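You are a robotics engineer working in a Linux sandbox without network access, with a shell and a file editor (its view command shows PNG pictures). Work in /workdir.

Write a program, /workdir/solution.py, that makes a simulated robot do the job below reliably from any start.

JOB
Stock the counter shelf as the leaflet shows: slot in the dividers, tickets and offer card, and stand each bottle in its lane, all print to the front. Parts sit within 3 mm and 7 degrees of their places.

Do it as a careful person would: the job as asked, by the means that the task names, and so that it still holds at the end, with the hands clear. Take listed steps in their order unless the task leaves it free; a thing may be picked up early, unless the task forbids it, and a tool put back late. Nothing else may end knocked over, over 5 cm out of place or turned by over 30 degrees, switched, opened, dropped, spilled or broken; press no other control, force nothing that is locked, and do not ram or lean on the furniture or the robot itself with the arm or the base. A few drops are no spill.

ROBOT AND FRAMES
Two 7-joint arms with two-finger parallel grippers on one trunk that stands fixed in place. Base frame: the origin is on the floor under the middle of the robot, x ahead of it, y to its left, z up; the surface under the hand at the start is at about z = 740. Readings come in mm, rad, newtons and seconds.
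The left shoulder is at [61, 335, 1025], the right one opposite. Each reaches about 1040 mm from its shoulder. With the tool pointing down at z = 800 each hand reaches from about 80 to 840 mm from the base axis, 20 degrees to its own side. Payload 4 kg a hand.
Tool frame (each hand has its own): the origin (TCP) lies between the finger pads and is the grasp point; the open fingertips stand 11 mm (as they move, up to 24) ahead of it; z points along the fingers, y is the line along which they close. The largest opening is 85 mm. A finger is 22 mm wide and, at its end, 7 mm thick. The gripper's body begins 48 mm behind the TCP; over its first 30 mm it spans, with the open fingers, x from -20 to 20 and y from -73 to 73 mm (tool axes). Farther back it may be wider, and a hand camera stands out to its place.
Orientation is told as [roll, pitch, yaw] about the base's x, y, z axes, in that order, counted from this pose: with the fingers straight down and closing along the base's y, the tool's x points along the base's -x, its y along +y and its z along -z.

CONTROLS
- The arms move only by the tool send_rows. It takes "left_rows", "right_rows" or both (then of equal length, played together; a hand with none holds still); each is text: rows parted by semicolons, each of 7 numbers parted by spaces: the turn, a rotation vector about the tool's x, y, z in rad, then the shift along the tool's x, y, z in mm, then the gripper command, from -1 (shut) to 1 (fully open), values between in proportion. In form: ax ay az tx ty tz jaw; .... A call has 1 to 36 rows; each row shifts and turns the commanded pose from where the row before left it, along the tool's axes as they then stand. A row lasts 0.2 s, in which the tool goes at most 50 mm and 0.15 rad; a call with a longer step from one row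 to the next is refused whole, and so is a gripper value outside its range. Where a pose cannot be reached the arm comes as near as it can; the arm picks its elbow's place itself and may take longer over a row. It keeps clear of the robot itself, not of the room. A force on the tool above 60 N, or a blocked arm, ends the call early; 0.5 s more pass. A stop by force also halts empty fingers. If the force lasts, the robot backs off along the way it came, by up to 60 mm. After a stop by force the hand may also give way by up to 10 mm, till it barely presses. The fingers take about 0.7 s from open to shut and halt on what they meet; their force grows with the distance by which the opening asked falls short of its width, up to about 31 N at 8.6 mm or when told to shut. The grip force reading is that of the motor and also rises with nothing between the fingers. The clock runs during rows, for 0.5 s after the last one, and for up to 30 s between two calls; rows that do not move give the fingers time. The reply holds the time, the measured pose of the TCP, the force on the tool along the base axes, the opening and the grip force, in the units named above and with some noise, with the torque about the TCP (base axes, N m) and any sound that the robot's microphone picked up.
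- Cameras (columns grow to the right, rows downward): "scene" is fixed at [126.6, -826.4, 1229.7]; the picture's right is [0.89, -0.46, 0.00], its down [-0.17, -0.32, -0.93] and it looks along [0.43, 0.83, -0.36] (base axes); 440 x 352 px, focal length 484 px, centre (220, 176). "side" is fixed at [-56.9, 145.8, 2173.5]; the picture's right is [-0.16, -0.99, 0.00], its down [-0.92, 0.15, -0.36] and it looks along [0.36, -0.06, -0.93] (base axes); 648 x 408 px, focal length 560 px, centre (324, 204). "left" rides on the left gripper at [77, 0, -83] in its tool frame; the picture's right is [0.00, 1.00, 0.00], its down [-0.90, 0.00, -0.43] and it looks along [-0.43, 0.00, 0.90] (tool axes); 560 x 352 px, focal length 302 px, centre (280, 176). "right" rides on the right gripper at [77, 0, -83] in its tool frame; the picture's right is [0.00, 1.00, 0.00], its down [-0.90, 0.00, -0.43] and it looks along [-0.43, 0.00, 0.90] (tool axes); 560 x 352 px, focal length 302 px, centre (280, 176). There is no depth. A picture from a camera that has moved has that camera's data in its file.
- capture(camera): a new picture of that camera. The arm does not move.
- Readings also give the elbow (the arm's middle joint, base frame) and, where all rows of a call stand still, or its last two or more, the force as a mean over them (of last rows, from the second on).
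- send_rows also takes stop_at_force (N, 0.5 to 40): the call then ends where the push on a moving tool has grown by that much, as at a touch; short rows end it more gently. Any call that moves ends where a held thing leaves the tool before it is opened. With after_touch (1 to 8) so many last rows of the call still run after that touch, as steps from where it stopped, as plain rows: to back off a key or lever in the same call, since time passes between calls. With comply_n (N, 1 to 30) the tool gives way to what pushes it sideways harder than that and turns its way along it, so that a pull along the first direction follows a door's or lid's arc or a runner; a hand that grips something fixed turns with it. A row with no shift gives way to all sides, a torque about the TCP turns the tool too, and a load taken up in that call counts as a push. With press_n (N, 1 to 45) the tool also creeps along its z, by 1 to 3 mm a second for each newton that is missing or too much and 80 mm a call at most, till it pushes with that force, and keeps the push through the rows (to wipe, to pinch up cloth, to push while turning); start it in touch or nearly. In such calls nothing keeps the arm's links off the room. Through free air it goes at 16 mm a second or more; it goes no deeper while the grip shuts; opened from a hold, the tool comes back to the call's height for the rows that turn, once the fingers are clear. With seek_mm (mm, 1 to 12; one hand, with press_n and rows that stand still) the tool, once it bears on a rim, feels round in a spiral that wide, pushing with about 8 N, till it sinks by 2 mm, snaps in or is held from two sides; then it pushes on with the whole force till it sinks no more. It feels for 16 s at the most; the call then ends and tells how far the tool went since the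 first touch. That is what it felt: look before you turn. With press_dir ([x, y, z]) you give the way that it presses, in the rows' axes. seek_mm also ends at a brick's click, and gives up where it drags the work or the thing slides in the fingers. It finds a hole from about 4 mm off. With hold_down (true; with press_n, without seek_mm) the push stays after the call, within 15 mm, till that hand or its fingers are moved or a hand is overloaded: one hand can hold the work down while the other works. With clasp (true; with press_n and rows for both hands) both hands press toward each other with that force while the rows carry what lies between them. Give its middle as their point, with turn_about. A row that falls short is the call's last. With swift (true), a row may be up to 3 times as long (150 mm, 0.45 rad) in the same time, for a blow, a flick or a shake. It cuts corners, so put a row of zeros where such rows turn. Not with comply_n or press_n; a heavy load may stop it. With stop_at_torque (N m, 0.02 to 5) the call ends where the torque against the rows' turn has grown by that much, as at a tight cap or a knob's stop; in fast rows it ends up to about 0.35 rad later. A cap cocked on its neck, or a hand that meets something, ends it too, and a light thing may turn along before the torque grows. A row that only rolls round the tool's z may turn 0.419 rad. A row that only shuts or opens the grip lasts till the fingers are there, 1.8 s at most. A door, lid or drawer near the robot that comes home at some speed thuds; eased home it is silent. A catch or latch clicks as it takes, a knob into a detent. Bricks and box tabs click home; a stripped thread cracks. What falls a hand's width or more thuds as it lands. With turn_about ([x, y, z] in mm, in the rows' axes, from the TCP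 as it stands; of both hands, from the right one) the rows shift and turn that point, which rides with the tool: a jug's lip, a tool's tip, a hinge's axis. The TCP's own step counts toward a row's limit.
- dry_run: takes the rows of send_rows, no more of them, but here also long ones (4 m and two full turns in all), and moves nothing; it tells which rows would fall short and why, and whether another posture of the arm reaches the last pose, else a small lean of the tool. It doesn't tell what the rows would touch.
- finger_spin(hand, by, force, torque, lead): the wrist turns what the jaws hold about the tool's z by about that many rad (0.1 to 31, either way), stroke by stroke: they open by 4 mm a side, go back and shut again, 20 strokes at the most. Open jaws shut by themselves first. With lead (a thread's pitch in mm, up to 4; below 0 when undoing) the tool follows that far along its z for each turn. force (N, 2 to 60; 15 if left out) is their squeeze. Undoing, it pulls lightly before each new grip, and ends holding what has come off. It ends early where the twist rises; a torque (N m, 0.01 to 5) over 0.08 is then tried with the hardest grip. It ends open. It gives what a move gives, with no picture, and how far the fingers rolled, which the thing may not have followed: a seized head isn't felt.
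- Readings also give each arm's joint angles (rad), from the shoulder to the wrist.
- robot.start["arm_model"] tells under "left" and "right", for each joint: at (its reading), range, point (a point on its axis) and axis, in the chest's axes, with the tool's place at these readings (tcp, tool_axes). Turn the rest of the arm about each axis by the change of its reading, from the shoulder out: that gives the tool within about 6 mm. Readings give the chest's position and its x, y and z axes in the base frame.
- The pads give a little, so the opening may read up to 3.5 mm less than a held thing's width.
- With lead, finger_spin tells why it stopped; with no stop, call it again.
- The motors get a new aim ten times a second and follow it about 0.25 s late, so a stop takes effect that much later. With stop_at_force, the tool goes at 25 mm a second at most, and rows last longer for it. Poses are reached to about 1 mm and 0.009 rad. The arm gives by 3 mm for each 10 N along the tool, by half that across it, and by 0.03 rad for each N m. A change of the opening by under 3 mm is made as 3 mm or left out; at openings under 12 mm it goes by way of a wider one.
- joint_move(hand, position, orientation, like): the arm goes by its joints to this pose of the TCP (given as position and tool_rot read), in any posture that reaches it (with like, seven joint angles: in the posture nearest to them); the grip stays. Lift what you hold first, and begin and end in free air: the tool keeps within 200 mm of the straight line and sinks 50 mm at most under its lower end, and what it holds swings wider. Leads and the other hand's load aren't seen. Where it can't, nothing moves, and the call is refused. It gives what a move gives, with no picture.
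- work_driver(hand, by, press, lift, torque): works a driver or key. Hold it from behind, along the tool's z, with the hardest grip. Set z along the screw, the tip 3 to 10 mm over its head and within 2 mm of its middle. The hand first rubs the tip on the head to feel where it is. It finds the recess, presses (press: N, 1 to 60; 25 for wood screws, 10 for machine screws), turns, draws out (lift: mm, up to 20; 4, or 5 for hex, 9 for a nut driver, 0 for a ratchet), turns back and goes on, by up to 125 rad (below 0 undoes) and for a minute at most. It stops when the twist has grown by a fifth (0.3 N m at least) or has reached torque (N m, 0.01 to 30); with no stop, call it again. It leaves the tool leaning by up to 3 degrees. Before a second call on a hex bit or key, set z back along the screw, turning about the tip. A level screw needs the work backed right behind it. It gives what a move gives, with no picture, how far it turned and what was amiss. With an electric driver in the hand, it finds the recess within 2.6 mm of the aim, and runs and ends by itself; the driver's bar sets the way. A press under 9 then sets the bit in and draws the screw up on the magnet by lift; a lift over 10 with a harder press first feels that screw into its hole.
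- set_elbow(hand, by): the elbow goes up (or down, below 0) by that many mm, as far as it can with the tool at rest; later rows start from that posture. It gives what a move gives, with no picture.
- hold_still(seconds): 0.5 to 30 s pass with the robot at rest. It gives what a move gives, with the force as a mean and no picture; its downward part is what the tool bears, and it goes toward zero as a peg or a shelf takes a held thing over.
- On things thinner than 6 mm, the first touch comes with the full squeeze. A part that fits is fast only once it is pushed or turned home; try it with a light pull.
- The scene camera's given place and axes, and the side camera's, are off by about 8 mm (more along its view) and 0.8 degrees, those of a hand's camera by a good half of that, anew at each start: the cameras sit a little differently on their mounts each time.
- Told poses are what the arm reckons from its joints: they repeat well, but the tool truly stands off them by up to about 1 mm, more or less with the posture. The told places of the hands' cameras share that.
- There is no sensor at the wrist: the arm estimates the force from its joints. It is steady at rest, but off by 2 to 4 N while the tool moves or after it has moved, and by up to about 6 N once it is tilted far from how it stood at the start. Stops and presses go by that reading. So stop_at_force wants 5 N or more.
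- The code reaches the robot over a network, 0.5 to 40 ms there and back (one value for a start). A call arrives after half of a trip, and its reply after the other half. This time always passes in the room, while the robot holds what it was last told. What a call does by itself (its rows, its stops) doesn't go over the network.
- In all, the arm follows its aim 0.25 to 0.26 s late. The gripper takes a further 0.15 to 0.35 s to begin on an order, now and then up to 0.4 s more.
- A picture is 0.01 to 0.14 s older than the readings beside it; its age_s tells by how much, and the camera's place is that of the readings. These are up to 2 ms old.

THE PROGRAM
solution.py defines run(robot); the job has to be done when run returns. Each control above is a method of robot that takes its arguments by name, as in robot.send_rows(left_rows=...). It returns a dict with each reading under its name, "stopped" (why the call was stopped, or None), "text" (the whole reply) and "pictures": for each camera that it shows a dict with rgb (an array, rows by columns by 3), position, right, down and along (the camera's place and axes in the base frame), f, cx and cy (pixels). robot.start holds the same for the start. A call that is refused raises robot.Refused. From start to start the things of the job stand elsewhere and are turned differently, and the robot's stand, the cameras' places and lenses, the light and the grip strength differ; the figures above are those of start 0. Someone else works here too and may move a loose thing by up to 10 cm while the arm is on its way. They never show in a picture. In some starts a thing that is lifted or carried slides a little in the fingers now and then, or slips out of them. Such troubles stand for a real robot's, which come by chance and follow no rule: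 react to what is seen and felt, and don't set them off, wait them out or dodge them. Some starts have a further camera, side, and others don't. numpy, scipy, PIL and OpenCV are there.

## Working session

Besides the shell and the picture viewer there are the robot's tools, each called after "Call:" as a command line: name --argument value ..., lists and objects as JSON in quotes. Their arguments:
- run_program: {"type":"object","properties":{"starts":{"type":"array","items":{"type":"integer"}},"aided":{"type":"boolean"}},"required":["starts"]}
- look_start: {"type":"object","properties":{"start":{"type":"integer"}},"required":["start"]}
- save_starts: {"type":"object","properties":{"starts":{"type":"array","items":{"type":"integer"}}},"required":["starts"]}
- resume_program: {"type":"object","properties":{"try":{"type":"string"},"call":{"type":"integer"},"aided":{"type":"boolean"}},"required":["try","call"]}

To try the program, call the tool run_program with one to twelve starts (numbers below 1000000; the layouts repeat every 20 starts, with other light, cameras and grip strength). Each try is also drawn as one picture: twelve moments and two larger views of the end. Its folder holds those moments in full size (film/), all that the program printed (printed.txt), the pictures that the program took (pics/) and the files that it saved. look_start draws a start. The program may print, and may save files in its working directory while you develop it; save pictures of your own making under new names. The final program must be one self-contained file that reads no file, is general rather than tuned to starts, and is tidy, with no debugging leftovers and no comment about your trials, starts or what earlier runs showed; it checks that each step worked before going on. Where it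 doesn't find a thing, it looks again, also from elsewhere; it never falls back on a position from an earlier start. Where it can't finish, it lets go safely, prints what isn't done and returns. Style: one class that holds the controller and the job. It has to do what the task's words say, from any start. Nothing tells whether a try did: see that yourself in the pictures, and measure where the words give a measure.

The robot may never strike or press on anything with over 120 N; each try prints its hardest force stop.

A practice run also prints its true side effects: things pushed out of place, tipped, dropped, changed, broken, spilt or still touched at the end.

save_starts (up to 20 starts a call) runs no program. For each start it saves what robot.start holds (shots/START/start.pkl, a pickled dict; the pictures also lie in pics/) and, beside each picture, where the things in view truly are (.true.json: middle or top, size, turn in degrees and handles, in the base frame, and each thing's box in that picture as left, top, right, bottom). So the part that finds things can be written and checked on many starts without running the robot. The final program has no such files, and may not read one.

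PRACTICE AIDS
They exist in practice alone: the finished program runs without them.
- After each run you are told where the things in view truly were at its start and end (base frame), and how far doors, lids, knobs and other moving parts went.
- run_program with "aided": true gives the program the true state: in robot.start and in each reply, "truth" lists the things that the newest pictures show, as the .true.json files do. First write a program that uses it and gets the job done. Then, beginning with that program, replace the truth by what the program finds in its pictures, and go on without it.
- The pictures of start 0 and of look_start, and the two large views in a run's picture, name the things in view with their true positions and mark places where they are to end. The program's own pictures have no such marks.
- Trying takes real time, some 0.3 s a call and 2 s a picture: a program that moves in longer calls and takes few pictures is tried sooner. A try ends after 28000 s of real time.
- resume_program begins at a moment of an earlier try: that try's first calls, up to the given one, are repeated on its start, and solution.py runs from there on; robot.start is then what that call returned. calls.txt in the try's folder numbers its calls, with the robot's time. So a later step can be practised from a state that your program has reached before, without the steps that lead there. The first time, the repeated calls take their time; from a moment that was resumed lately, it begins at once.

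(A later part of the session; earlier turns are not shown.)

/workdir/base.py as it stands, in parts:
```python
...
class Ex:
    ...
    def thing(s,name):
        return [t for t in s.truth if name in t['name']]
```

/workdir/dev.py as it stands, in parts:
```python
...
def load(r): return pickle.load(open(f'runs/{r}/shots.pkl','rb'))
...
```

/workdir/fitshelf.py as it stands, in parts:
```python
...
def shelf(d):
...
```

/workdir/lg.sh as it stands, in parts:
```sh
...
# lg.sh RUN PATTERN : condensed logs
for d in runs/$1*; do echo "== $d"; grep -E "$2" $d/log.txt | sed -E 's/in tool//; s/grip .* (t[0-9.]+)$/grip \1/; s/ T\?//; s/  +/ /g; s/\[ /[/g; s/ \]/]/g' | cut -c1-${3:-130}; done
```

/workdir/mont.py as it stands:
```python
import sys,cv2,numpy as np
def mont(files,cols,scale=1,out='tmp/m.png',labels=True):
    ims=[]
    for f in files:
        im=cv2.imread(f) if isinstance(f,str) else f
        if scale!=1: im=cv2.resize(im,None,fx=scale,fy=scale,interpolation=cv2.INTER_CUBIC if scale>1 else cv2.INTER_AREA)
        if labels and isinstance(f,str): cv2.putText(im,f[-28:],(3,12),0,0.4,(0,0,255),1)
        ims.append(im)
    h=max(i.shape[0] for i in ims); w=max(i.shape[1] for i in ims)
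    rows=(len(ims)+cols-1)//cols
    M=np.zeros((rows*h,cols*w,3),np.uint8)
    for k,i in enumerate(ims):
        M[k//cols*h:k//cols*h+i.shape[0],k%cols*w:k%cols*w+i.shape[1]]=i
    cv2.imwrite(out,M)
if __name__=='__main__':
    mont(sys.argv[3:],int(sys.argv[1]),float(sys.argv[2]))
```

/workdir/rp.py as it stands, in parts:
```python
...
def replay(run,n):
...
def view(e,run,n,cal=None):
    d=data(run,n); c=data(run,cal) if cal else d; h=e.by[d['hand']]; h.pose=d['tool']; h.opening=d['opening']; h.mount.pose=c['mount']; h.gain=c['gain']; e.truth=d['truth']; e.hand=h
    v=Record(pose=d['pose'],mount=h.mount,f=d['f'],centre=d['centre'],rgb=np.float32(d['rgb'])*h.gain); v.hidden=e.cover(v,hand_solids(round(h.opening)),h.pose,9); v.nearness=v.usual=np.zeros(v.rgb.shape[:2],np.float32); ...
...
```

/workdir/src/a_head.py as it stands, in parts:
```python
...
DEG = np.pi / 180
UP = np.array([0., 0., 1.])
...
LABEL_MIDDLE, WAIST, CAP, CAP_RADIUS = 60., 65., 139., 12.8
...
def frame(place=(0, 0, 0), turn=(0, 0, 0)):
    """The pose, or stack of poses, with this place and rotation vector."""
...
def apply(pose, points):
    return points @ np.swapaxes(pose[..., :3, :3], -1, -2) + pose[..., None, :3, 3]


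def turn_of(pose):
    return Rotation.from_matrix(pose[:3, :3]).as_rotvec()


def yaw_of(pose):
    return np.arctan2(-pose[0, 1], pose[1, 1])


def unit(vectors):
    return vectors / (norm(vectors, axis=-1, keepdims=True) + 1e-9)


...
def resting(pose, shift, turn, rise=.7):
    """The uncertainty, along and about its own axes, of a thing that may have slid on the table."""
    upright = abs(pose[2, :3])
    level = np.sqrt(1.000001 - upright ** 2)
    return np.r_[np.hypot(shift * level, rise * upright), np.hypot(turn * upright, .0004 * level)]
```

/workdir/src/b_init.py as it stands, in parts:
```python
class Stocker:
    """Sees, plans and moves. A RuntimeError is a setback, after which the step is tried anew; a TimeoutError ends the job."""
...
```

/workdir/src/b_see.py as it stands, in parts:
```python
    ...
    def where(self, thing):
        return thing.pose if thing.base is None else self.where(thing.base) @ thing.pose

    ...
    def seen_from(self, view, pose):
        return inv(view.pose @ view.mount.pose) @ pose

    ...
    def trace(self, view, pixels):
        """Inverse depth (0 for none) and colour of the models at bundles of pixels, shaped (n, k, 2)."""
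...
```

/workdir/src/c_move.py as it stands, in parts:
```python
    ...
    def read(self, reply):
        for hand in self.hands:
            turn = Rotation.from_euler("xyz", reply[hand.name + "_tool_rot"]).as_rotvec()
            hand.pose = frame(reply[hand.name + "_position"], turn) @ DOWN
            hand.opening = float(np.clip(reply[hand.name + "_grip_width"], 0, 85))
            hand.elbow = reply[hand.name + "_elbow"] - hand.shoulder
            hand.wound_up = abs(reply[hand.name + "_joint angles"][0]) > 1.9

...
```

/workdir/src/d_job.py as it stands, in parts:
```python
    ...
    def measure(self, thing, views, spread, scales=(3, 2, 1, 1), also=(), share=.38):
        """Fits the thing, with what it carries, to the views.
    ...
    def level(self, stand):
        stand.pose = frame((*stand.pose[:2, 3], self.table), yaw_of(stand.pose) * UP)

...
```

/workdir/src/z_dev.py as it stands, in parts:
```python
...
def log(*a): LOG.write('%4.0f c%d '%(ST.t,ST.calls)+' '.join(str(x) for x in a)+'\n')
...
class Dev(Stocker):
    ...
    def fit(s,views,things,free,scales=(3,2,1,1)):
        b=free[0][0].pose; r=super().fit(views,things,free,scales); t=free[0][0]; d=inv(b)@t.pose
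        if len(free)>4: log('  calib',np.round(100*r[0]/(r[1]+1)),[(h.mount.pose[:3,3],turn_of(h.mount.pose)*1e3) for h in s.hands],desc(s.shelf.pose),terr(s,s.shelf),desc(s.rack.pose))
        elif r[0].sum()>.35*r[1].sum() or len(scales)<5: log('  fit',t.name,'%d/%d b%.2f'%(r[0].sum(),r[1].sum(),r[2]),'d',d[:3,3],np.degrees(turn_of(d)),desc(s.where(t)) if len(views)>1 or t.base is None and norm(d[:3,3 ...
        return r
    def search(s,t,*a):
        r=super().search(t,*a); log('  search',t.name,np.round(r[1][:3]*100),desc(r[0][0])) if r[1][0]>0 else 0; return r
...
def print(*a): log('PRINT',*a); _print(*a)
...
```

```bash
cd /workdir && sed -n 552,642p runs/038_start85/log.txt | grep -E "look#|fit yellow|release|LOWER" | sed -E 's/  +/ /g' | cut -c1-150; cat t32.py; cat rp.py
```

```text
1570 c863 look#114 right [ 479.6 -356.6 954.8] y111.8 t11.1 w 40.3 q [-0. 0.3 -0.2 1.8 0.3 1. -1.4] model -1.6 s0.03
1570 c863 fit yellow bottle 2 159/188 b0.79 d [ 1.2 -0.6 0.5] [ 0. -0. 0.] Terr [ 0.4 -1.2 -0.3] -0 tt0
1584 c874 look#115 right [ 535.8 -95.9 1081.5] y166.6 t11.2 w 25.6 q [ 0.3 0.5 -0.4 1.2 0.3 1.4 -0.9] model -1.0 s0.27
1594 c879 look#116 right [535.2 -95.7 971.6] y166.9 t11.2 w 25.6 q [ 0.3 0.5 -0.4 1.5 0.4 1.1 -1. ] model -1.1 s0.00
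1604 c884 LOWER -0.4 Terr [ 0.5 -0.1 -0.5] -0 tt0
1604 c884 release [-20.9 0.4 146.6] y0.0 t0.2 F [-1.1, -0.7, -1.2] Terr [ 0.5 -0.1 -0.5] -0 tt0
1617 c891 look#117 right [ 557.8 -106.7 983.4] y-28.1 t17.0 w 39.9 q [ 0.1 0.8 -0.5 0.9 0.1 1.6 2.2] model 2.2 s0.57
1617 c891 fit yellow bottle 2 85/186 b0.49 d [ 0.1 0. -0. ] [ 0. -0. 6.5] Terr [-0.6 0.3 0.2] 6 tt0
1626 c894 look#118 right [534.9 -95.2 959.5] y173.8 t11.3 w 39.9 q [ 0.7 0.5 0.3 1.5 -0. 1. -0.6] model -0.9 s0.00
1626 c894 fit yellow bottle 2 97/148 b0.69 d [-0.2 -0. -0. ] [-0. -0. -0.] Terr [-0.2 -0.4 -0.1] 6 tt0
1640 c905 look#119 right [ 536. -95.9 1082.5] y164.8 t11.3 w 25.2 q [ 0.7 0.4 0.3 1.2 -0. 1.4 -0.7] model -1.0 s0.28
1648 c908 look#120 right [535.7 -94.8 971.8] y164.8 t11.4 w 25.2 q [ 0.7 0.5 0.3 1.5 -0. 1. -0.7] model -1.1 s0.00
1658 c913 LOWER -0.3 Terr [ 0.6 0.1 -0.4] 6 tt0
1658 c913 release [-21.2 0.4 146.7] y-2.2 t0.0 F [0.6, 0.9, -0.1] Terr [ 0.6 0.1 -0.4] 6 tt0
1669 c919 look#121 right [ 558.8 -106.2 982.2] y-28.0 t17.5 w 39.9 q [ 0.1 0.8 -0.5 0.9 0.1 1.6 2.1] model 2.2 s0.59
1669 c919 fit yellow bottle 2 77/182 b0.46 d [-1. -0.3 -0. ] [-0. -0. -0.7] Terr [0.4 0.2 0.2] 7 tt0
1672 c922 look#122 right [ 488.5 -37.6 1018.9] y-42.2 t0.5 w 39.9 q [ 0.3 0.6 -0.5 1.2 0.2 1.4 1.6] model 1.6 s0.24
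1677 c925 look#123 right [ 565.1 -95.6 1033.2] y-141.5 t17.1 w 39.9 q [ 0.3 0.4 -0.1 1.4 -0. 1. 0.3] model 0.1 s0.00
1698 c932 look#124 left [ 529.7 -215. 979.6] y-13.2 t17.1 w 39.9 q [ 0.6 1. -0.8 0.8 0.7 1.3 2.2] model -2.4 s0.70
1698 c932 fit yellow bottle 7 152/237 b0.60 d [ 0.3 -0.1 -0. ] [-0. 0. 0.2] [ 577.5 -104.5 887.3] y-11.9 t0.0 T?
1698 c932 fit yellow bottle 2 202/298 b0.65 d [ 0.1 -0.1 -0. ] [-0. 0. -6.1] [537.4 -95.8 887.3] y-19.8 t0.0 Terr [0.4 0.2 0.3] 1 tt0
1717 c939 look#125 right [ 554.8 -107.8 983.6] y-34.8 t17.4 w 39.9 q [ 0. 0.8 -0.7 1. 0.2 1.6 2. ] model 2.1 s0.52
1717 c939 fit yellow bottle 2 74/183 b0.43 d [ 0. -0. -0.] [-0. -0. 5.3] Terr [0.3 0.1 0.2] 7 tt0
1720 c942 look#126 right [ 457.8 -43.6 1018.3] y-33.5 t0.3 w 39.9 q [ 0.2 0.5 -0.6 1.3 0.3 1.4 1.7] model 1.7 s0.11
1725 c945 look#127 right [ 541.2 -88.7 1034.2] y-118.5 t17.5 w 39.9 q [ 0.1 0.4 -0.4 1.4 -0. 1.1 0.7] model 0.6 s0.00
1725 c945 fit yellow bottle 2 212/340 b0.57 d [ 0.3 -0.2 -0.5] [-0. 0. -1.3] [537.5 -96.1 886.7] y-21.1 t0.0 Terr [ 0.5 -0.1 -0.3] -0 tt0
1730 c948 look#128 right [517.2 -88.1 982.7] y159.1 t17.2 w 39.9 q [ 0.7 0.4 0.1 1.6 0.2 1. -1.1] model -1.4 s0.00
1730 c948 fit yellow bottle 2 81/161 b0.44 d [-0.5 0.1 -0. ] [-0. -0. -0.] Terr [ 0.6 -0.4 -0.4] -0 tt0
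1732 c951 look#129 right [535.1 -95.7 959.3] y158.7 t11.2 w 39.9 q [ 0.6 0.5 0.1 1.5 0.1 1. -1. ] model -1.2 s0.00
1732 c951 fit yellow bottle 2 95/154 b0.63 d [-0.1 0. 0. ] [-0. -0. 0.] Terr [ 0.7 -0.5 -0.4] -0 tt0
1746 c962 look#130 right [ 536.8 -95. 1081.9] y165.9 t11.0 w 25.6 q [ 0.6 0.4 0.1 1.2 0.1 1.4 -0.8] model -1.0 s0.29
1755 c967 look#131 right [535.8 -94.6 971.5] y166.2 t11.1 w 25.6 q [ 0.6 0.5 0.1 1.5 0.1 1. -0.8] model -1.1 s0.00
1765 c972 LOWER -0.3 Terr [ 0.4 -0.4 -0.1] 0 tt0
1765 c972 release [-20.5 0.1 146.7] y-0.9 t0.2 F [-0.3, 0.7, -0.7] Terr [ 0.4 -0.4 -0.1] 0 tt0
1776 c978 look#132 right [ 558.9 -107. 983. ] y-28.2 t17.2 w 39.9 q [ 0. 0.9 -0.8 0.9 0.3 1.6 2. ] model 2.2 s0.57
1776 c978 fit yellow bottle 2 88/183 b0.49 d [ 0.8 0.5 -0. ] [-0. -0. 5.7] Terr [0.4 0.7 0. ] 7 tt0
1785 c981 look#133 right [536.6 -94.9 959.9] y173.2 t11.4 w 39.9 q [ 0.5 0.5 0. 1.5 0.1 1. -0.7] model -0.9 s0.00
1785 c981 fit yellow bottle 2 98/146 b0.69 d [-0.2 -0. -0. ] [-0. -0. -0.] Terr [ 0.8 0.2 -0. ] 7 tt0
1796 c990 look#134 right [ 537.3 -94.8 1082.2] y165.3 t11.4 w 25.2 q [ 0.6 0.4 0. 1.2 0.1 1.4 -0.8] model -1.0 s0.29
1806 c995 look#135 right [536.7 -95.8 972.3] y165.4 t11.3 w 25.2 q [ 0.6 0.5 0. 1.5 0.1 1. -0.8] model -1.1 s0.00
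1815 c1000 LOWER 0.4 Terr [0.5 0.2 0.4] 7 tt0
1815 c1000 release [-20. -0.3 147.4] y-1.6 t0.2 F [-1.2, 0.2, -1.4] Terr [0.5 0.2 0.4] 7 tt0
1826 c1006 look#136 right [ 557.9 -106.5 983.1] y-28.1 t16.8 w 39.9 q [ 0. 0.9 -0.8 0.9 0.3 1.6 2. ] model 2.2 s0.56
1826 c1006 fit yellow bottle 2 85/200 b0.43 d [ 0.4 0.2 -0. ] [ 0. -0. -0.7] Terr [-0.3 0.9 0.2] 8 tt0
"t32 run thing n1 n2 ... : crops around the thing with overlay"
from rp import *
ims=[]
a=sys.argv[1:]
for x in a:
    if x[0]=='0' and '_' in x: run=x; continue
    if not x.isdigit(): name=x; continue
    n=int(x); e,v=replay(run,n); t=e.by[name]
    if t.pose is None:
        for k in range(1,12):
            d={q[0]:q for q in data(run,n+k)['things']}[name]
            if d[3] is not None: t.pose=d[3]; t.base=d[4] and e.by[d[4]]; break
    im=show(e,v,[t],z=3)
    c=e.pixels(v,apply(e.seen_from(v,e.where(t)),vertices(t))); lo,hi=c.min(0),c.max(0); m=(lo+hi)/2; r=min(max((hi-lo).max()*.65,60),176)
    m=np.clip(m,r,np.array([560,352])-r); x0,y0=((m-r)*3).astype(int); w=int(r*6)
    ims.append(cv2.putText(cv2.resize(im[y0:y0+w,x0:x0+w],(440,440),interpolation=cv2.INTER_AREA),run[-2:]+' '+x,(4,16),0,.6,(0,0,255)))
mont(ims,min(len(ims),4) if len(ims)!=6 else 3,1,'tmp/m.png')
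"replay harness: e,v=replay(run,n)"
import pickle,time,sys,glob
exec(compile(''.join(open(f'src/{p}.py').read() for p in ['a_head','b_init','b_see','c_move','d_job']),'src','exec'))
from mont import mont
np.set_printoptions(precision=2,suppress=True,linewidth=170)
def desc(p): return '%s y%.1f t%.1f'%(np.round(p[:3,3],1),np.degrees(np.arctan2(-p[0,1],p[1,1])),np.degrees(np.arccos(np.clip(p[2,2],-1,1))))
def data(run,n): return pickle.load(open(glob.glob(f'runs/{run}*')[0]+'/v/%03d.pkl'%n,'rb'))
def replay(run,n):
    class R: start=pickle.load(open('shots/11/start.pkl','rb')); Refused=KeyError
    e=Stocker(R()); d=data(run,n); e.table=d['table']; e.by={t.name:t for t in e.things+e.hands}
    for name,kind,col,pose,base in d['things']:
        if kind=='ticket' and col:
            t=e.by[name]=e.by[name[name.index('ticket'):]]; t.name=name; t.colour=col; t.solids=plate_solids(kind,PRODUCTS[col][0])
    for name,kind,col,pose,base in d['things']:
        t=e.by[name]; t.pose=pose; t.base=base and e.by[base]
        if base in SIDES: t.base.load=t
    return e,view(e,run,n)
def view(e,run,n,cal=None):
    d=data(run,n); c=data(run,cal) if cal else d; h=e.by[d['hand']]; h.pose=d['tool']; h.opening=d['opening']; h.mount.pose=c['mount']; h.gain=c['gain']; e.truth=d['truth']; e.hand=h
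    v=Record(pose=d['pose'],mount=h.mount,f=d['f'],centre=d['centre'],rgb=np.float32(d['rgb'])*h.gain); v.hidden=e.cover(v,hand_solids(round(h.opening)),h.pose,9); v.nearness=v.usual=np.zeros(v.rgb.shape[:2],np.float32); return v
def show(e,v,things=None,z=2,scale=1):
    im=cv2.resize(np.uint8(v.rgb.clip(0,255))[:,:,::-1],None,fx=z,fy=z,interpolation=cv2.INTER_CUBIC)
    for t in (e.found() if things is None else things):
        P,N,s,w=e.match(v,t,scale)
        for u,ok in zip((e.pixels(v,P)+.5)*z-.5,(w>0)&(abs(s)<1)): cv2.circle(im,tuple(int(round(a)) for a in u),1 if z>2 else 0,(0,255,0) if ok else (255,0,255),-1)
    return im
def pics(run,ns,cols=2,z=1): mont([cv2.putText(cv2.resize(data(run,n)['rgb'][:,:,::-1],None,fx=z,fy=z),str(n),(4,16),0,.6,(0,0,255)) for n in ns],cols,1,'tmp/m.png')
```

```bash
cd /workdir && cat src/b_see.py
```

```text
    # ---------------------------------------------------------------- models and pictures

    def add(self, name, kind, solids, colour=None):
        """A thing that is not yet found. Its pose counts from its base: a thing, a hand or None."""
        thing = Record(name=name, kind=kind, colour=colour, solids=solids, pose=None, base=None,
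                       origin=None, lost_at=np.array([500., 0.]), proof=0., misses=[])
        self.things.append(thing)
        return thing

    def where(self, thing):
        return thing.pose if thing.base is None else self.where(thing.base) @ thing.pose

    def attach(self, thing, base):
        pose = self.where(thing)
        thing.base, thing.pose = base, pose if base is None else inv(self.where(base)) @ pose

    def lose(self, part):
        if part.pose is not None:
            part.lost_at = (self.where(part) @ middle_of(part.kind))[:2, 3]
        part.base = part.pose = None

    def found(self):
        return [thing for thing in self.things if thing.pose is not None and (thing.base is None or thing.base.pose is not None)]

    def carried(self, thing):
        return [other for other in self.things if other.base is thing and other.pose is not None]

    def look(self, hand):
        return self.make_view(hand, self.robot.capture(camera=hand.name)["pictures"][hand.name])

    def make_view(self, hand, picture):
        pose = np.eye(4)
        pose[:3, :3] = Rotation.from_matrix(np.array([picture[k] for k in ("right", "down", "along")]).T).as_matrix()
        pose[:3, 3] = picture["position"]
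        view = Record(pose=pose, mount=hand.mount, f=picture["f"], centre=np.array([picture["cx"], picture["cy"]]) - .5,
                      rgb=np.asarray(picture["rgb"], np.float32) * hand.gain)
        view.nearness = view.usual = np.zeros(view.rgb.shape[:2], np.float32)
        view.hidden = self.cover(view, hand_solids(round(hand.opening)), hand.pose, 9)
        return view

    @staticmethod
    def pixels(view, points):
        """Where points in the camera's frame lie in its picture."""
        return points[..., :2] / np.maximum(points[..., 2:], 1) * view.f + view.centre

    def seen_from(self, view, pose):
        return inv(view.pose @ view.mount.pose) @ pose

    def cover(self, view, solids, pose, margin=1):
        """The mask of the pixels that these solids cover."""
        mask = np.zeros(view.rgb.shape[:2], np.uint8)
        for part in solids:
            points = apply(self.seen_from(view, pose), part.points)
            if points[:, 2].mean() > 20:
                cv2.fillConvexPoly(mask, cv2.convexHull(self.pixels(view, points).round().astype(np.int32)), 1)
        return cv2.dilate(mask, np.ones((margin, margin), np.uint8)) > 0

    def trace(self, view, pixels):
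        """Inverse depth (0 for none) and colour of the models at bundles of pixels, shaped (n, k, 2)."""
        flat = ((pixels - view.centre) / view.f).astype(np.float32)
        rays, low, high = np.dstack([flat, np.ones_like(flat[..., 0])]), flat.min(1), flat.max(1)
        nearness, colour = np.zeros(rays.shape[:2]), np.zeros(rays.shape)
        for thing in self.found():
            pose, up = self.seen_from(view, self.where(thing)), self.where(thing)[2, :3]
            for part in thing.solids:
                corners = apply(pose, part.points)
                corners = corners[:, :2] / np.maximum(corners[:, 2:], 1)
                near = np.flatnonzero(((high > corners.min(0)) & (low < corners.max(0))).all(1))
                planes = part.planes @ inv(pose) if len(near) else np.zeros((0, 4))
                front = planes[:, 3] > 0
                if not front.any():
                    continue
                slopes = (-planes[:, :3] / planes[:, 3:]).astype(np.float32)
                entries = rays[near] @ slopes[front].T
                entry = entries.min(2)
                i, k = np.nonzero(entry > np.maximum(nearness[near], (rays[near] @ slopes[~front].T).max(2)))
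                light = .6 + .4 * np.maximum(part.planes[front, :3] @ up, 0)
                nearness[near[i], k] = entry[i, k]
                colour[near[i], k] = light[entries[i, k].argmin(1), None] * part.colour
        return nearness, colour

    def colours_at(self, view, thing, points):
        """The picture's colours at those of the thing's surface points that can be seen."""
        points = apply(self.seen_from(view, self.where(thing)), np.array(points, float))
        pixels = self.pixels(view, points)
        keep = (abs(pixels - view.centre) < view.centre - 1).all(1)
        keep &= self.trace(view, pixels[:, None])[0][:, 0] * (points[:, 2] - 1.5) < 1
        cells = tuple(pixels[keep].round().astype(int).T[::-1])
        return view.rgb[cells][~view.hidden[cells]]

    # ---------------------------------------------------------------- finding things by colour

    def explain(self, view, sought):
        """Notes how near the known things are at each pixel, and how much it looks like them, the table or the floor.

        Returns a blurred map of where the sought colour stands out from all these.
        """
        rows, columns = view.hidden.shape
        nearness, colour = self.trace(view, np.mgrid[:columns, :rows].T.reshape(-1, np.gcd(columns, 16), 2))
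        shades, like = colour.sum(2).round().reshape(rows, columns), np.float32(likeness(view.rgb, sought, .3))
        view.nearness = cv2.erode(np.float32(nearness).reshape(rows, columns), None)
        view.usual = 8 * cv2.blur(like ** 2 * (shades == 0), (151, 151)) ** 2 * (shades == 0)
        for shade in np.unique(shades):
            seen = view.rgb[shades == shade]
            view.usual[shades == shade] += likeness(seen, np.divide(np.median(seen, axis=0) if shade else TOP, .8))
        return cv2.blur(like ** 2 / (like + view.usual + 1e-6), (21, 21))

    def search(self, thing, views, guesses, spread):
        """Distinct poses near the guesses where the colours of the thing and its parts fit best, and their scores."""
        spots = np.float32(surface_spots(thing.solids + [solid(apply(other.pose, part.points), part.colour)
                                                         for other in self.carried(thing) for part in other.solids], 300, self.rng))
        colours, group = np.unique(spots[:, 6:], axis=0, return_inverse=True)
        members, maps, tumbled = np.eye(len(colours), dtype=np.float32)[group.ravel()], [], spread is ANYHOW
        for view in views:
            hidden = view.hidden.copy()
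            for other in self.found():
                if other is not thing and other.kind == "bottle":
                    hidden |= self.cover(view, other.solids, self.where(other))
            rgb = cv2.GaussianBlur(view.rgb, (0, 0), .8)
            layers = np.float32([likeness(rgb, colour, .3 * tumbled) for colour in colours])
            layers = [*(layers ** 2 / (layers + view.usual + 1e-6)), np.where(hidden, 1, view.nearness)]
            maps.append(np.pad(layers, ((0, 0), (1, 1), (1, 1)), constant_values=1))

        def score(poses, count):
            """A resting thing has to show each of its colours; a tumbled one has to fill its outline in each view."""
            total, seen, filled = 0, 0, np.minimum(apply(poses, spots[:24, :3])[..., 2].min(1) + 4 - self.table, 0) / 10
            for view, layers in zip(views, maps):
                relative = np.float32(self.seen_from(view, poses))
                points = apply(relative, spots[:count, :3])
                depth = np.maximum(points[..., 2], 10)
                facing = -(spots[:count, 3:6] @ relative[:, :3, :3].transpose(0, 2, 1) * points).sum(2) / depth
                column, row = np.clip(self.pixels(view, points) + 1.5, 0, np.array(layers.shape[:0:-1]) - 1).astype(int).T
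                areas = np.maximum(facing, 0) * (layers[-1, row.T, column.T] * (depth - 3) < 1)
                values, shown = layers[group.ravel()[:count], row.T, column.T], areas > .25
                gain = ((values - .25) * areas).mean(1)
                filled += gain / np.sqrt(abs(gain) + .02)
                total, seen = total + values * shown @ members[:count], seen + shown @ members[:count]
            return filled if tumbled else (seen * np.log((.03 + total / (seen + 1e-6)) / .22)).sum(1) / count

        def distinct(poses, scores, count):
            probes, left, kept = apply(poses, spots[:12, :3]), scores.copy(), []
            while len(kept) < count and left.max() > -np.inf:
                kept.append(left.argmax())
                left[norm(probes - probes[kept[-1]], axis=2).max(1) < 2 * spread[:3].max()] = -np.inf
            return poses[kept], scores[kept]

        scores = np.concatenate([score(guesses[k:k + 10000], 24) for k in range(0, len(guesses), 10000)])
        poses = guesses[np.argsort(-scores)[:2000]]
        poses, scores = distinct(poses, score(poses, 120), 24)
        rounds = 24 if tumbled else 7
        for size, count in zip(np.geomspace(1.1, .18, rounds), np.geomspace(20, 6, rounds)):
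            steps = self.rng.normal(size=(len(poses), 24, 6)) * spread * size
            steps[:, 0] = 0
            trials = poses[:, None] @ frame(steps[..., :3], steps[..., 3:])
            scores = score(trials.reshape(-1, 4, 4), 300).reshape(len(poses), -1)
            poses, scores = distinct(trials[np.arange(len(poses)), scores.argmax(1)], scores.max(1), count)
        return poses, scores

    # ---------------------------------------------------------------- measuring things by their edges

    def outline(self, view, thing, margin):
        """Points on the thing's visible edges in the camera's frame, and the edges' normals in the picture."""
        pose = self.seen_from(view, self.where(thing))
        ends = []
        for part in thing.solids:
            one, two = (part.planes @ inv(pose)[:, 3] > 0)[part.faces.T]
            ends.append(part.points[part.edges[(one != two) | (one & two & part.sharp)]])
        ends = apply(pose, np.concatenate(ends))
        lengths = norm(np.diff(ends[..., :2] / np.maximum(ends[..., 2:], 80), axis=1)[:, 0], axis=1) * view.f
        marks = np.arange(1, lengths.sum(), max(3, lengths.sum() / 2500))
        k = np.searchsorted(lengths.cumsum(), marks)
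        along = ends[k, 1] - ends[k, 0]
        points = ends[k, 1] - along * ((lengths.cumsum()[k] - marks) / lengths[k])[:, None]
        pixels = self.pixels(view, points)
        normals = unit(self.pixels(view, points + .01 * along) - pixels)[:, ::-1] * (1, -1)
        keep = (points[:, 2] > 30) & (abs(pixels - view.centre) < view.centre - margin).all(1)
        keep[keep] = ~view.hidden[tuple(pixels[keep].round().astype(int).T[::-1])]
        keep[keep] = self.trace(view, pixels[keep, None])[0][:, 0] * (points[keep, 2] - .6) < 1
        return points[keep], normals[keep]

    def match(self, view, thing, scale):
        """Slides the colour profile that is expected across each edge over the picture, up to 3 * scale pixels.

        Returns the edge points, their normals, the shifts that fit best and their weights.
        """
        points, normals = self.outline(view, thing, 4 * scale + 2)
        if len(points) == 0:
            return points, normals, np.zeros(0), np.zeros(0)
        across = self.pixels(view, points)[:, None] + normals[:, None] * (np.arange(28) - 13.5)[:, None] * scale / 2
        rgb = cv2.GaussianBlur(view.rgb, (0, 0), .6 * scale) if scale > 1 else view.rgb
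        beside = normals[:, None, ::-1] * (scale, -scale)
        seen = np.mean([cv2.remap(rgb, np.float32(across + k * beside), None, cv2.INTER_CUBIC, borderMode=cv2.BORDER_REPLICATE)
                        for k in (-1, 0, 1)], axis=0)
        nearness, expected = self.trace(view, across[:, 6:-6])
        behind = np.repeat(np.stack([seen[:, 2:6].mean(1), seen[:, -6:-2].mean(1)], 1), 8, axis=1)
        expected = np.where(nearness[..., None] > 0, expected, behind)
        # A vivid colour is told by its hue, as its brightness depends much on the light.
        own = np.where(nearness[:, 7:8] > nearness[:, 8:9], expected[:, 7], expected[:, 8])
        muting = np.eye(3) - np.einsum("n,ni,nk->nik", .85 * (np.ptp(own, axis=1) > 88), unit(own), unit(own))
        seen, expected = seen @ muting, expected @ muting
        telling = (abs(expected[:, 7] - expected[:, 8]).max(1) > 18) & (nearness[:, 7:9].max(1) > 0)
        wanted = gaussian_filter1d(np.diff(expected[telling], axis=1), 1.6, axis=1)
        slopes = gaussian_filter1d(np.diff(seen[telling], axis=1), .75, axis=1)
        windows = np.lib.stride_tricks.sliding_window_view(slopes, 15, axis=1)
        focus = np.exp(-.5 * (np.arange(-7, 8) / 4.4) ** 2)
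        power = np.einsum("nkc,k->n", wanted ** 2, focus)[:, None]
        contrast = np.einsum("nsck,k->ns", windows ** 2, focus)
        fits = np.einsum("nsck,nkc,k->ns", windows, wanted, focus) / np.sqrt(power * (contrast + .05 * power + 6))
        rows, best = np.arange(len(fits)), fits[:, 1:-1].argmax(1) + 1
        before, peak, after = (fits[rows, best + k] for k in (-1, 0, 1))
        shifts = (best - 6 + .5 * (before - after) / np.minimum(before - 2 * peak + after, -1e-3)) * scale / 2
        weights = np.clip((peak - .55) / .35, 0, 1) * (peak >= np.maximum(before, after))
        return points[telling], normals[telling], shifts, weights

    def fit(self, views, things, free, scales=(3, 2, 1, 1)):
        """Adjusts the free poses (of things, views or camera mounts, each with its uncertainty) to the edges.

        Returns, for each view, how many edge points are met and how many were looked for, and the share that is met
        of those edges that tell where the first free pose is, in the direction between its x and y where this is least.
        """
        stiffness = np.concatenate([spread for _, spread in free]) ** -2.
        moved = np.zeros(len(stiffness))
        for scale in scales:
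            found = []
            for (number, view), thing in product(enumerate(views), things):
                points, normals, shifts, weights = self.match(view, thing, scale)
                pulls = np.c_[normals, -(normals * points[:, :2]).sum(1) / points[:, 2]] * view.f / points[:, 2:]
                slopes = np.zeros((len(points), len(free), 6))
                for k, (block, _) in enumerate(free):
                    if block is view or block is view.mount:
                        slopes[:, k] = -np.c_[pulls, np.cross(points, pulls)]
                    elif block is thing or block is thing.base:
                        back = inv(self.seen_from(view, self.where(block)))
                        turned = pulls @ back[:3, :3].T
                        slopes[:, k] = np.c_[turned, np.cross(apply(back, points), turned)]
                found.append((slopes.reshape(len(points), len(moved)), shifts, weights, np.full(len(points), number)))
            slopes, shifts, weights, numbers = map(np.concatenate, zip(*found))
            step = np.zeros(len(moved))
            for width in (3, 2, 1.5, 1, .7, .5, .5):
                trust = weights / (1 + ((slopes @ step - shifts) / (width * scale)) ** 2) / scale ** 2
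                step = np.linalg.solve(slopes.T * trust @ slopes + np.diag(stiffness),
                                       slopes.T @ (trust * shifts) - stiffness * moved)
            moved += step
            for (block, _), change in zip(free, step.reshape(-1, 6)):
                block.pose = block.pose @ frame(change[:3], change[3:])
        met = (weights > 0) & (abs(slopes @ step - shifts) < 1)
        own, known = slopes[:, :2], np.diag(4 * stiffness[:2])
        backing = eigvalsh(own.T * met @ own + known, own.T @ own + known)[0]
        return np.bincount(numbers, met, len(views)), np.bincount(numbers, minlength=len(views)), backing
```

```bash
cd /workdir && export OMP_NUM_THREADS=1 OPENBLAS_NUM_THREADS=1 && python t32.py 038_start85 "yellow bottle 2" 117 121 128 && sed -n '/^def bottle_solids/,/^$/p' src/a_head.py | head -40
```

```text
def bottle_solids(body, cap, band):
    """The two halves of the waisted body, the cap, the plain back label and the banded front label."""
    def rings(heights, angles, swell=0.):
        depth, width = (np.interp(heights, PROFILE[:, 0], PROFILE[:, k]) + swell for k in (1, 2))
        x, y = (np.sign(wave) * abs(wave) ** .73 for wave in (np.cos(angles), np.sin(angles)))
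        return [(d * a, w * b, z - CAP) for z, d, w in zip(heights, depth, width) for a, b in zip(x, y)]
```

View /workdir/tmp/m.png

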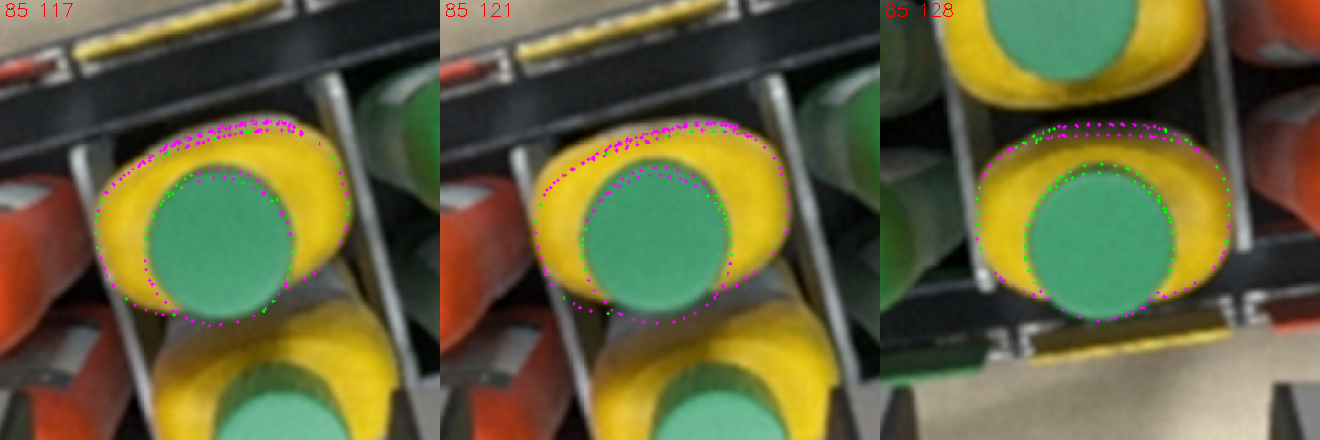

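```bash
cd /workdir && ls runs | cut -c1-3 | uniq -c | tail -12; du -sh runs; cat > t39.py <<'E'
import glob,re,collections,numpy as np
rows=[]
for f in sorted(glob.glob('runs/03[1-9]*/log.txt')+glob.glob('runs/04*/log.txt')):
    L=open(f).read().split('\n'); n=None
    for i,l in enumerate(L):
        m=re.search(r'look#(\d+)',l)
        if m: n=int(m[1])
        m=re.search(r'INSPECT (\w+) bottle (\d) (\w+) .*Terr \[(.*?)\] (-?\d+)',l)
        if m and 'fit' in L[i-1] or m and 'fit' in L[i-2]:
            rows.append((f.split('/')[1],n,m[1]+' bottle '+m[2],m[3],[float(x) for x in m[4].split()],int(m[5])))
print(len(rows),collections.Counter(abs(r[5]) for r in rows).most_common())
for r in rows:
    if 2<abs(r[5])<100 or np.hypot(*r[4][:2])>1.8: print(r)
import pickle; pickle.dump(rows,open('tmp/insp.pkl','wb'))
E
python t39.py; sed -n '/^def bottle_solids/,/^def /p' src/a_head.py; grep -n "PROFILE =" -A4 src/a_head.py; sed -n '/^def solid/,/^def /p' src/a_head.py
```

```text
      1 027
      1 028
      1 029
     12 030
     12 031
     12 032
     10 033
      1 034
      1 035
     10 036
      1 037
     10 038
11G	runs
281 [(0, 169), (1, 95), (2, 8), (3, 3), (7, 2), (4, 1), (6, 1), (8, 1), (180, 1)]
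('031_start42', 124, 'blue bottle 5', 'True', [0.5, 1.2, 0.5], -3)
('031_start42', 128, 'blue bottle 0', 'True', [0.5, 0.7, 0.0], -3)
('031_start54', 104, 'yellow bottle 2', 'True', [-38.7, -9.0, 0.1], 1)
('031_start54', 109, 'yellow bottle 2', 'False', [-38.3, -9.1, 0.1], 1)
('032_start60', 80, 'yellow bottle 7', 'True', [-0.1, -0.6, 0.4], -3)
('032_start66', 89, 'green bottle 6', 'False', [-1.9, 0.3, 0.3], -1)
('032_start66', 116, 'blue bottle 5', 'True', [-2.0, 0.1, 0.2], 0)
('033_start62', 76, 'yellow bottle 7', 'True', [-1.7, 0.7, 0.1], 1)
('033_start70', 132, 'yellow bottle 7', 'True', [-39.3, -4.8, 0.3], 4)
('036_start81', 75, 'green bottle 6', 'True', [-1.4, 1.3, -0.1], 0)
('036_start81', 79, 'yellow bottle 7', 'True', [-1.2, 1.6, -0.0], 1)
('038_start82', 182, 'yellow bottle 7', 'True', [-37.6, -3.1, 0.1], 0)
('038_start83', 132, 'blue bottle 0', 'False', [0.7, -1.9, 0.1], -1)
('038_start85', 117, 'yellow bottle 2', 'False', [-0.6, 0.3, 0.2], 6)
('038_start85', 121, 'yellow bottle 2', 'True', [0.4, 0.2, 0.2], 7)
('038_start85', 132, 'yellow bottle 2', 'False', [0.4, 0.7, 0.0], 7)
('038_start85', 136, 'yellow bottle 2', 'True', [-0.3, 0.9, 0.2], 8)
('038_start86', 173, 'green bottle 1', 'True', [-2.2, -0.2, 0.3], -1)
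def bottle_solids(body, cap, band):
    """The two halves of the waisted body, the cap, the plain back label and the banded front label."""
    def rings(heights, angles, swell=0.):
        depth, width = (np.interp(heights, PROFILE[:, 0], PROFILE[:, k]) + swell for k in (1, 2))
        x, y = (np.sign(wave) * abs(wave) ** .73 for wave in (np.cos(angles), np.sin(angles)))
        return [(d * a, w * b, z - CAP) for z, d, w in zip(heights, depth, width) for a, b in zip(x, y)]

    around, label = (np.arange(24) + .5) * 15 * DEG, np.linspace(-53, 53, 9) * DEG
    return [solid(rings(PROFILE[:4, 0], around), body), solid(rings(PROFILE[3:, 0], around), body),
            solid([(CAP_RADIUS * np.cos(a), CAP_RADIUS * np.sin(a), z) for a in around for z in (-11, 11.2)], cap),
            solid(rings((24.5, 65), label, .3), WHITE), solid(rings((65, 97.9), label, .3), WHITE),
            *(solid(rings(heights, label + np.pi, .3), colour)
              for heights, colour in (((24.5, 35.4), band), ((35.4, 80.4), LABEL), ((80.4, 97.9), band)))]


def fingertip(opening):
54:PROFILE = np.array([(0, 14.8, 26), (3, 16.4, 27.8), (25, 16.3, 27.7), (65, 15.6, 26.3), (100, 16.7, 27.3),
55-                    (112, 15.8, 25.9), (120, 15.3, 23.8), (124.5, 14.6, 19), (128, 12.6, 13.5)])
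56-LABEL_MIDDLE, WAIST, CAP, CAP_RADIUS = 60., 65., 139., 12.8
57-# For each kind of part: how far its underside lies below its origin, how far over its place it is lined up,
58-# how deep it then goes between walls, and how early it may bear.
def solid(points, colour):
    """The convex hull of the points: its planes, and its edges with the two faces beside each."""
    points = np.array(points, float)
    hull = ConvexHull(points)
    planes, face = np.unique(hull.equations.round(5), axis=0, return_inverse=True)
    face = face.ravel()
    edges = np.array([(*np.delete(corners, k), face[i], face[other]) for i, corners in enumerate(hull.simplices)
                      for k, other in enumerate(hull.neighbors[i]) if face[i] < face[other]])
    sharp = (planes[edges[:, 2], :3] * planes[edges[:, 3], :3]).sum(1) < .6
    return Record(points=points, planes=planes, edges=edges[:, :2], faces=edges[:, 2:], sharp=sharp, colour=colour,
                  triangles=points[hull.simplices], normals=hull.equations[:, :3])


def box(xs, ys, zs, colour):
```

```bash
cd /workdir && export OMP_NUM_THREADS=1 OPENBLAS_NUM_THREADS=1 && cat > t40.py <<'E'
from rp import *
import collections
rows=pickle.load(open('tmp/insp.pkl','rb'))
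rows=[r for r in rows if np.hypot(*r[4][:2])<5 and abs(r[5])<100]
rows=[r for k,r in enumerate(rows) if abs(r[5])>1 or k%5==0]
old=Stocker.outline
def variant(g):
    def outline(self, view, thing, margin):
        pose = self.seen_from(view, self.where(thing))
        eye=inv(pose)[:,3]
        ends = []
        for part in thing.solids:
            facing=(part.planes @ eye)/norm(eye[:3]-part.points.mean(0))
            one, two = (facing > 0)[part.faces.T]
            plain=(facing[part.faces.T]>g).all(0)
            ends.append(part.points[part.edges[(one != two) | (plain & part.sharp)]])
        ends = apply(pose, np.concatenate(ends))
        lengths = norm(np.diff(ends[..., :2] / np.maximum(ends[..., 2:], 80), axis=1)[:, 0], axis=1) * view.f
        marks = np.arange(1, lengths.sum(), max(3, lengths.sum() / 2500))
        k = np.searchsorted(lengths.cumsum(), marks)
        along = ends[k, 1] - ends[k, 0]
        points = ends[k, 1] - along * ((lengths.cumsum()[k] - marks) / lengths[k])[:, None]
        pixels = self.pixels(view, points)
        normals = unit(self.pixels(view, points + .01 * along) - pixels)[:, ::-1] * (1, -1)
        keep = (points[:, 2] > 30) & (abs(pixels - view.centre) < view.centre - margin).all(1)
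        keep[keep] = ~view.hidden[tuple(pixels[keep].round().astype(int).T[::-1])]
        keep[keep] = self.trace(view, pixels[keep, None])[0][:, 0] * (points[keep, 2] - .6) < 1
        return points[keep], normals[keep]
    return outline
res=collections.defaultdict(list)
for run,n,name,ok,te,ya in rows:
    e,v=replay(run,n); t=e.by[name]
    if t.pose is None: continue
    e.level(e.shelf); e.measure(e.shelf,[v],resting(frame(turn=turn_of(e.shelf.pose)),3,.02,.1))
    p0=t.pose; c=apply(e.where(t),np.array([[0,0,75-CAP]]))[0]
    T=min([x for x in e.truth if 'bottle' in x['name']],key=lambda x:norm(c-x['centre']))
    if norm(c-T['centre'])>8: continue
    def err():
        p=e.where(t); return [*(apply(p,np.array([[0,0,75-CAP]]))[0]-T['centre'])[:2],(np.degrees(yaw_of(p))-T['yaw']-90+180)%360-180]
    y0=err()[2]; full=t.solids; out=[]
    for var in ('full','nolabel'):
        t.solids=full[:3] if var=='nolabel' else full
        for d in (0,-8,8):
            t.pose=p0@frame(turn=(d-y0)*DEG*UP)
            r=e.fit([v],[t],[(t,resting(t.pose,3,.1,.03))]); x=err(); res[var,d].append(x+[r[0].sum()/r[1].sum()]); out.append('%5.1f'%x[2])
    if max(abs(float(o)) for o in out)>2.5: print(run,n,name,*out)
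for k,x in res.items():
    x=np.array(x); print(k,len(x),'pos rms %.2f max %.1f'%(np.sqrt((x[:,:2]**2).sum(1).mean()),norm(x[:,:2],axis=1).max()),'yaw rms %.2f max %.1f'%(np.sqrt((x[:,2]**2).mean()),abs(x[:,2]).max()),'share %.2f'%x[:,3].mean())
E
time python t40.py
```

```text
031_start41 115 green bottle 1  -0.8  -0.9  -0.6   0.7  -5.5   2.4
031_start42 88 yellow bottle 2   0.6   0.5   0.7   2.7  -0.5   4.0
031_start42 124 blue bottle 5  -2.9  -3.3  -2.5  -3.0  -3.4  -0.8
031_start42 128 blue bottle 0  -2.7  -3.4  -0.6  -1.0  -5.9   5.8
031_start50 132 blue bottle 5  -0.1  -0.2   0.3   1.2  -0.3   4.1
031_start51 72 yellow bottle 7   0.2   0.1   0.5   2.2  -6.4   4.1
031_start52 77 yellow bottle 2   0.9   0.7   1.1   2.6  -4.3   4.6
031_start54 68 blue bottle 5  -1.7  -2.8  -0.9   0.0  -3.0   2.8
031_start55 69 blue bottle 5  -1.3  -1.7  -1.1  -2.9  -3.7  -2.5
031_start55 107 green bottle 6   0.0  -0.0   0.3  -0.5  -6.3   6.5
031_start58 74 yellow bottle 2   0.4   0.3   0.6   2.6  -4.3   5.7
031_start59 64 blue bottle 0  -0.5  -0.8  -0.3  -1.9  -2.6  -0.5
032_start56 100 green bottle 1  -0.4  -0.6  -0.3  -0.3  -4.6   2.4
032_start60 80 yellow bottle 7  -2.9  -3.7  -1.4  -5.3  -7.2  -1.1
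032_start60 94 blue bottle 0   0.7   0.3   1.5   1.7   0.4   4.8
032_start64 67 blue bottle 5  -1.6  -1.7  -1.3  -2.0  -3.2  -1.5
032_start64 100 green bottle 6  -1.6  -4.8   2.2  -2.1  -7.2   8.0
032_start65 130 green bottle 1  -0.0  -0.3   0.2  -1.8  -3.5   3.7
032_start66 68 blue bottle 0  -1.0  -1.1  -0.8  -1.9  -2.9  -1.1
032_start67 97 blue bottle 5  -1.0  -1.1  -0.8  -1.9  -3.8  -0.5
032_start68 74 yellow bottle 7  -0.3  -0.5  -0.1   1.2  -3.5   3.2
032_start68 115 yellow bottle 7   0.7  -0.4   2.5   0.2  -5.2   2.9
033_start63 92 blue bottle 0   0.3   0.1   0.4  -0.8  -4.0   1.3
033_start63 167 blue bottle 0   1.5   0.8   2.8   2.7  -2.7   5.7
033_start63 242 blue bottle 0   1.3   0.7   2.1   1.1  -6.8   5.6
033_start63 317 blue bottle 0  -0.8  -1.2  -0.4  -1.3  -3.0   0.3
033_start70 123 green bottle 6  -0.0  -0.3   0.1   1.2  -5.9   5.8
033_start70 127 green bottle 6  -1.7  -8.5   0.7  -1.0  -9.2   7.1
033_start71 87 yellow bottle 7   0.4   0.3   0.6   3.0  -1.4   4.6
033_start72 63 blue bottle 0   0.2  -0.0   0.3  -1.5  -5.0   3.7
033_start74 75 blue bottle 5  -1.7  -3.0   2.6  -1.5  -2.4   3.1
033_start76 173 green bottle 1  -0.3  -0.5  -0.0   0.6  -3.7   4.7
033_start77 69 blue bottle 5  -1.9  -2.6  -1.6  -0.6  -2.3   0.9
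036_start73 120 green bottle 1  -0.4  -0.7  -0.3  -1.2  -3.7   4.2
036_start79 60 blue bottle 0  -1.2  -1.4  -1.0  -1.9  -2.9  -0.5
036_start81 79 yellow bottle 7   0.5   0.3   0.6  -0.1  -3.8   4.5
036_start82 72 yellow bottle 2   0.3   0.2   0.4   1.0  -1.8   3.7
036_start83 88 yellow bottle 2   1.1   0.9   1.2   6.3  -2.8   7.7
038_start63 105 yellow bottle 2   0.3   0.1   0.5   4.9   2.6   7.4
038_start79 81 blue bottle 0  -0.4  -0.7  -0.3  -1.7  -3.5  -0.2
038_start83 72 blue bottle 5   0.3   0.1   0.4   0.1  -1.1   2.7
038_start83 139 blue bottle 0   2.4  -2.4   3.9   0.7  -6.7   6.9
038_start83 146 blue bottle 0  -0.6  -2.1   1.5   2.5  -6.0   6.3
038_start85 117 yellow bottle 2   6.2  -7.5   7.4   6.3 -12.5   7.8
038_start85 121 yellow bottle 2   5.7  -7.5   7.3   6.0 -10.1   7.5
038_start85 132 yellow bottle 2   6.1  -7.7   7.3   6.4 -11.7   7.4
038_start85 136 yellow bottle 2   4.8  -4.4   7.9   5.7  -9.4   8.7
038_start86 173 green bottle 1  -0.5  -0.6  -0.4  -0.4  -8.8   3.2
('full', 0) 67 pos rms 0.89 max 2.2 yaw rms 1.74 max 6.2 share 0.68
('full', -8) 67 pos rms 0.89 max 2.2 yaw rms 2.41 max 8.5 share 0.67
('full', 8) 67 pos rms 0.89 max 2.2 yaw rms 2.13 max 7.9 share 0.69
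('nolabel', 0) 67 pos rms 0.87 max 2.1 yaw rms 2.34 max 6.4 share 0.63
('nolabel', -8) 67 pos rms 0.88 max 2.1 yaw rms 4.64 max 12.5 share 0.63
('nolabel', 8) 67 pos rms 0.90 max 2.1 yaw rms 4.04 max 8.7 share 0.63
real	1m40.787s
user	1m39.934s
sys	0m0.183s
```

```bash
cd /workdir && for s in 76 87; do grep -vE "look#|search|  fit" runs/038_start$s/log.txt | sed -E 's/  +/ /g' | grep -n "" | awk -F: '{print}' | grep -m1 -B14 -A8 REFUSED | cut -c1-210; echo; done
```

```text
1: 63 c37 calib [88. 78. 77. 70. 75. 66. 70. 73. 82. 80.] [(array([ 4.6, -5.7, -2.7]), array([2.9, 8.3, 0.9])), (array([-1.8, 5.5, 5.7]), array([ -2.5, 2.4, -13.3]))] [634.8 38. 740.4] y6.4 t0.0 Terr [0.8 0. 0.
2: 63 c37 PICK divider 1 None left 0.00 [452.4 180.4 793.7] y1.1 t0.0 grip [0. 6.5 5.4] y90.0 t22.5
3: 121 c54 held w 2.8 Terr [-0.1 0.1 -0.3] -0 tt0
4: 124 c56 SOUND ['heard: thud']
5: 124 c56 DROP divider 1 6 [451.8 186.5 971.8] y90.8 t157.7
6: 124 c56 PRINT Setback: dropped
7: 147 c67 INSPECT divider 1 False [0. 0. 0.] [0. 0. 0.] real 608 cpu 89
8: 177 c86 LOCATE divider 1 None [462.8 198.4 760. ] y-31.9 t77.6 slope 15 Terr [-0.2 0.4 0. ] -1 tt102 #20
9: 204 c95 TOUCH left gap 65.0 tilt 15 at [ 0. -0.6 1.9] F [-1.2, 3.2, 3.0] Terr [-0.3 0. 0.8] -1 tt102
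10: 208 c97 TAKEN (56.1, 21.0) 56.1 True
11: 224 c104 EXAMINE left 56.1 True [-1.3 -0.5 -0.3] [ 3.8 179.5 0. ] Terr [0.8 1.9 1.2] 0 tt157 #23
12: 269 c120 HANDED right 2.8 [-0. 50.7 8.5] y90.0 t30.0
13: 321 c134 EXAMINE right 2.8 True [ 0. -4.1 -2.5] [-10.3 -0. 0. ] Terr [-0.5 4.4 -4.9] 29 tt93 #25
14: 358 c142 REFUSED joint_move it found no way there; nothing moved
15: 358 c142 PRINT Setback: the right hand cannot make room
16: 359 c143 REFUSED joint_move it found no way there; nothing moved
17: 359 c143 PRINT Setback: the right hand cannot make room
18: 360 c144 REFUSED joint_move it found no way there; nothing moved
19: 360 c144 PRINT Setback: the right hand cannot make room
20: 361 c145 REFUSED joint_move it found no way there; nothing moved
21: 361 c145 PRINT Setback: the right hand cannot make room
22: 362 c146 REFUSED joint_move it found no way there; nothing moved

7: 147 c67 INSPECT divider 1 False [0. 0. 0.] [0. 0. 0.] real 597 cpu 89
8: 179 c86 LOCATE divider 1 None [378.3 164.3 762.1] y-170.8 t89.7 slope 0 Terr [ 0.3 -0.7 1.1] -180 tt90 #20
9: 179 c86 PICK divider 0 None left 0.00 [339.8 171.4 794.4] y1.5 t0.0 grip [0. 0. 3.1] y90.0 t0.0
10: 208 c99 held w 2.9 Terr [-0.4 -0.8 -0.3] -0 tt0
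11: 229 c109 stopped: stopped in row 20 (left hand): the force on the tool changed by as much as [2.9, 85.3] [[547.2, 156.4, 797.0]]
12: 229 c109 LOWER -0.5 Terr [ 0.2 -0.6 -0.1] 0 tt0
13: 229 c109 release [ -0. 102.3 53.5] y89.9 t0.0 F [-0.2, -0.9, 0.2] Terr [ 0.2 -0.6 -0.1] 0 tt0
14: 238 c114 INSPECT divider 0 True [0. 0.6 0. ] [ 0. -0.4 -0. ] Terr [ 0. -1.2 0.4] 0 tt0 real 756 cpu 105
15: 273 c134 LOCATE divider 1 None [378.3 164.4 762.2] y-170.7 t90.0 slope 0 Terr [ 0.3 -0.6 1.2] -180 tt90 #30
16: 297 c143 TOUCH left gap 65.0 tilt 8 at [-0.2 0. 1.1] F [-1.5, 0.9, 2.1] Terr [ 0.4 -0.9 1.5] -180 tt90
17: 300 c145 TAKEN (56.5, 19.4) 56.2 True
18: 317 c152 EXAMINE left 56.2 True [1.7 0.7 3. ] [178.7 -6.1 -2.6] Terr [-0.6 1. -0.3] -1 tt49 #33
19: 357 c167 HANDED right 2.9 [ -0. -24. 20.6] y-90.0 t15.0
20: 385 c179 EXAMINE right 2.9 True [ 0. 1.9 -0.4] [ 0.2 -0. -0. ] Terr [ 0.7 -0.8 0.2] 1 tt134 #35
21: 404 c185 REFUSED joint_move it found no way there; nothing moved
22: 404 c185 PRINT Setback: the right hand cannot make room
23: 405 c186 REFUSED joint_move it found no way there; nothing moved
24: 405 c186 PRINT Setback: the right hand cannot make room
25: 406 c187 REFUSED joint_move it found no way there; nothing moved
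26: 406 c187 PRINT Setback: the right hand cannot make room
27: 407 c188 REFUSED joint_move it found no way there; nothing moved
28: 407 c188 PRINT Setback: the right hand cannot make room
29: 408 c189 REFUSED joint_move it found no way there; nothing moved
```

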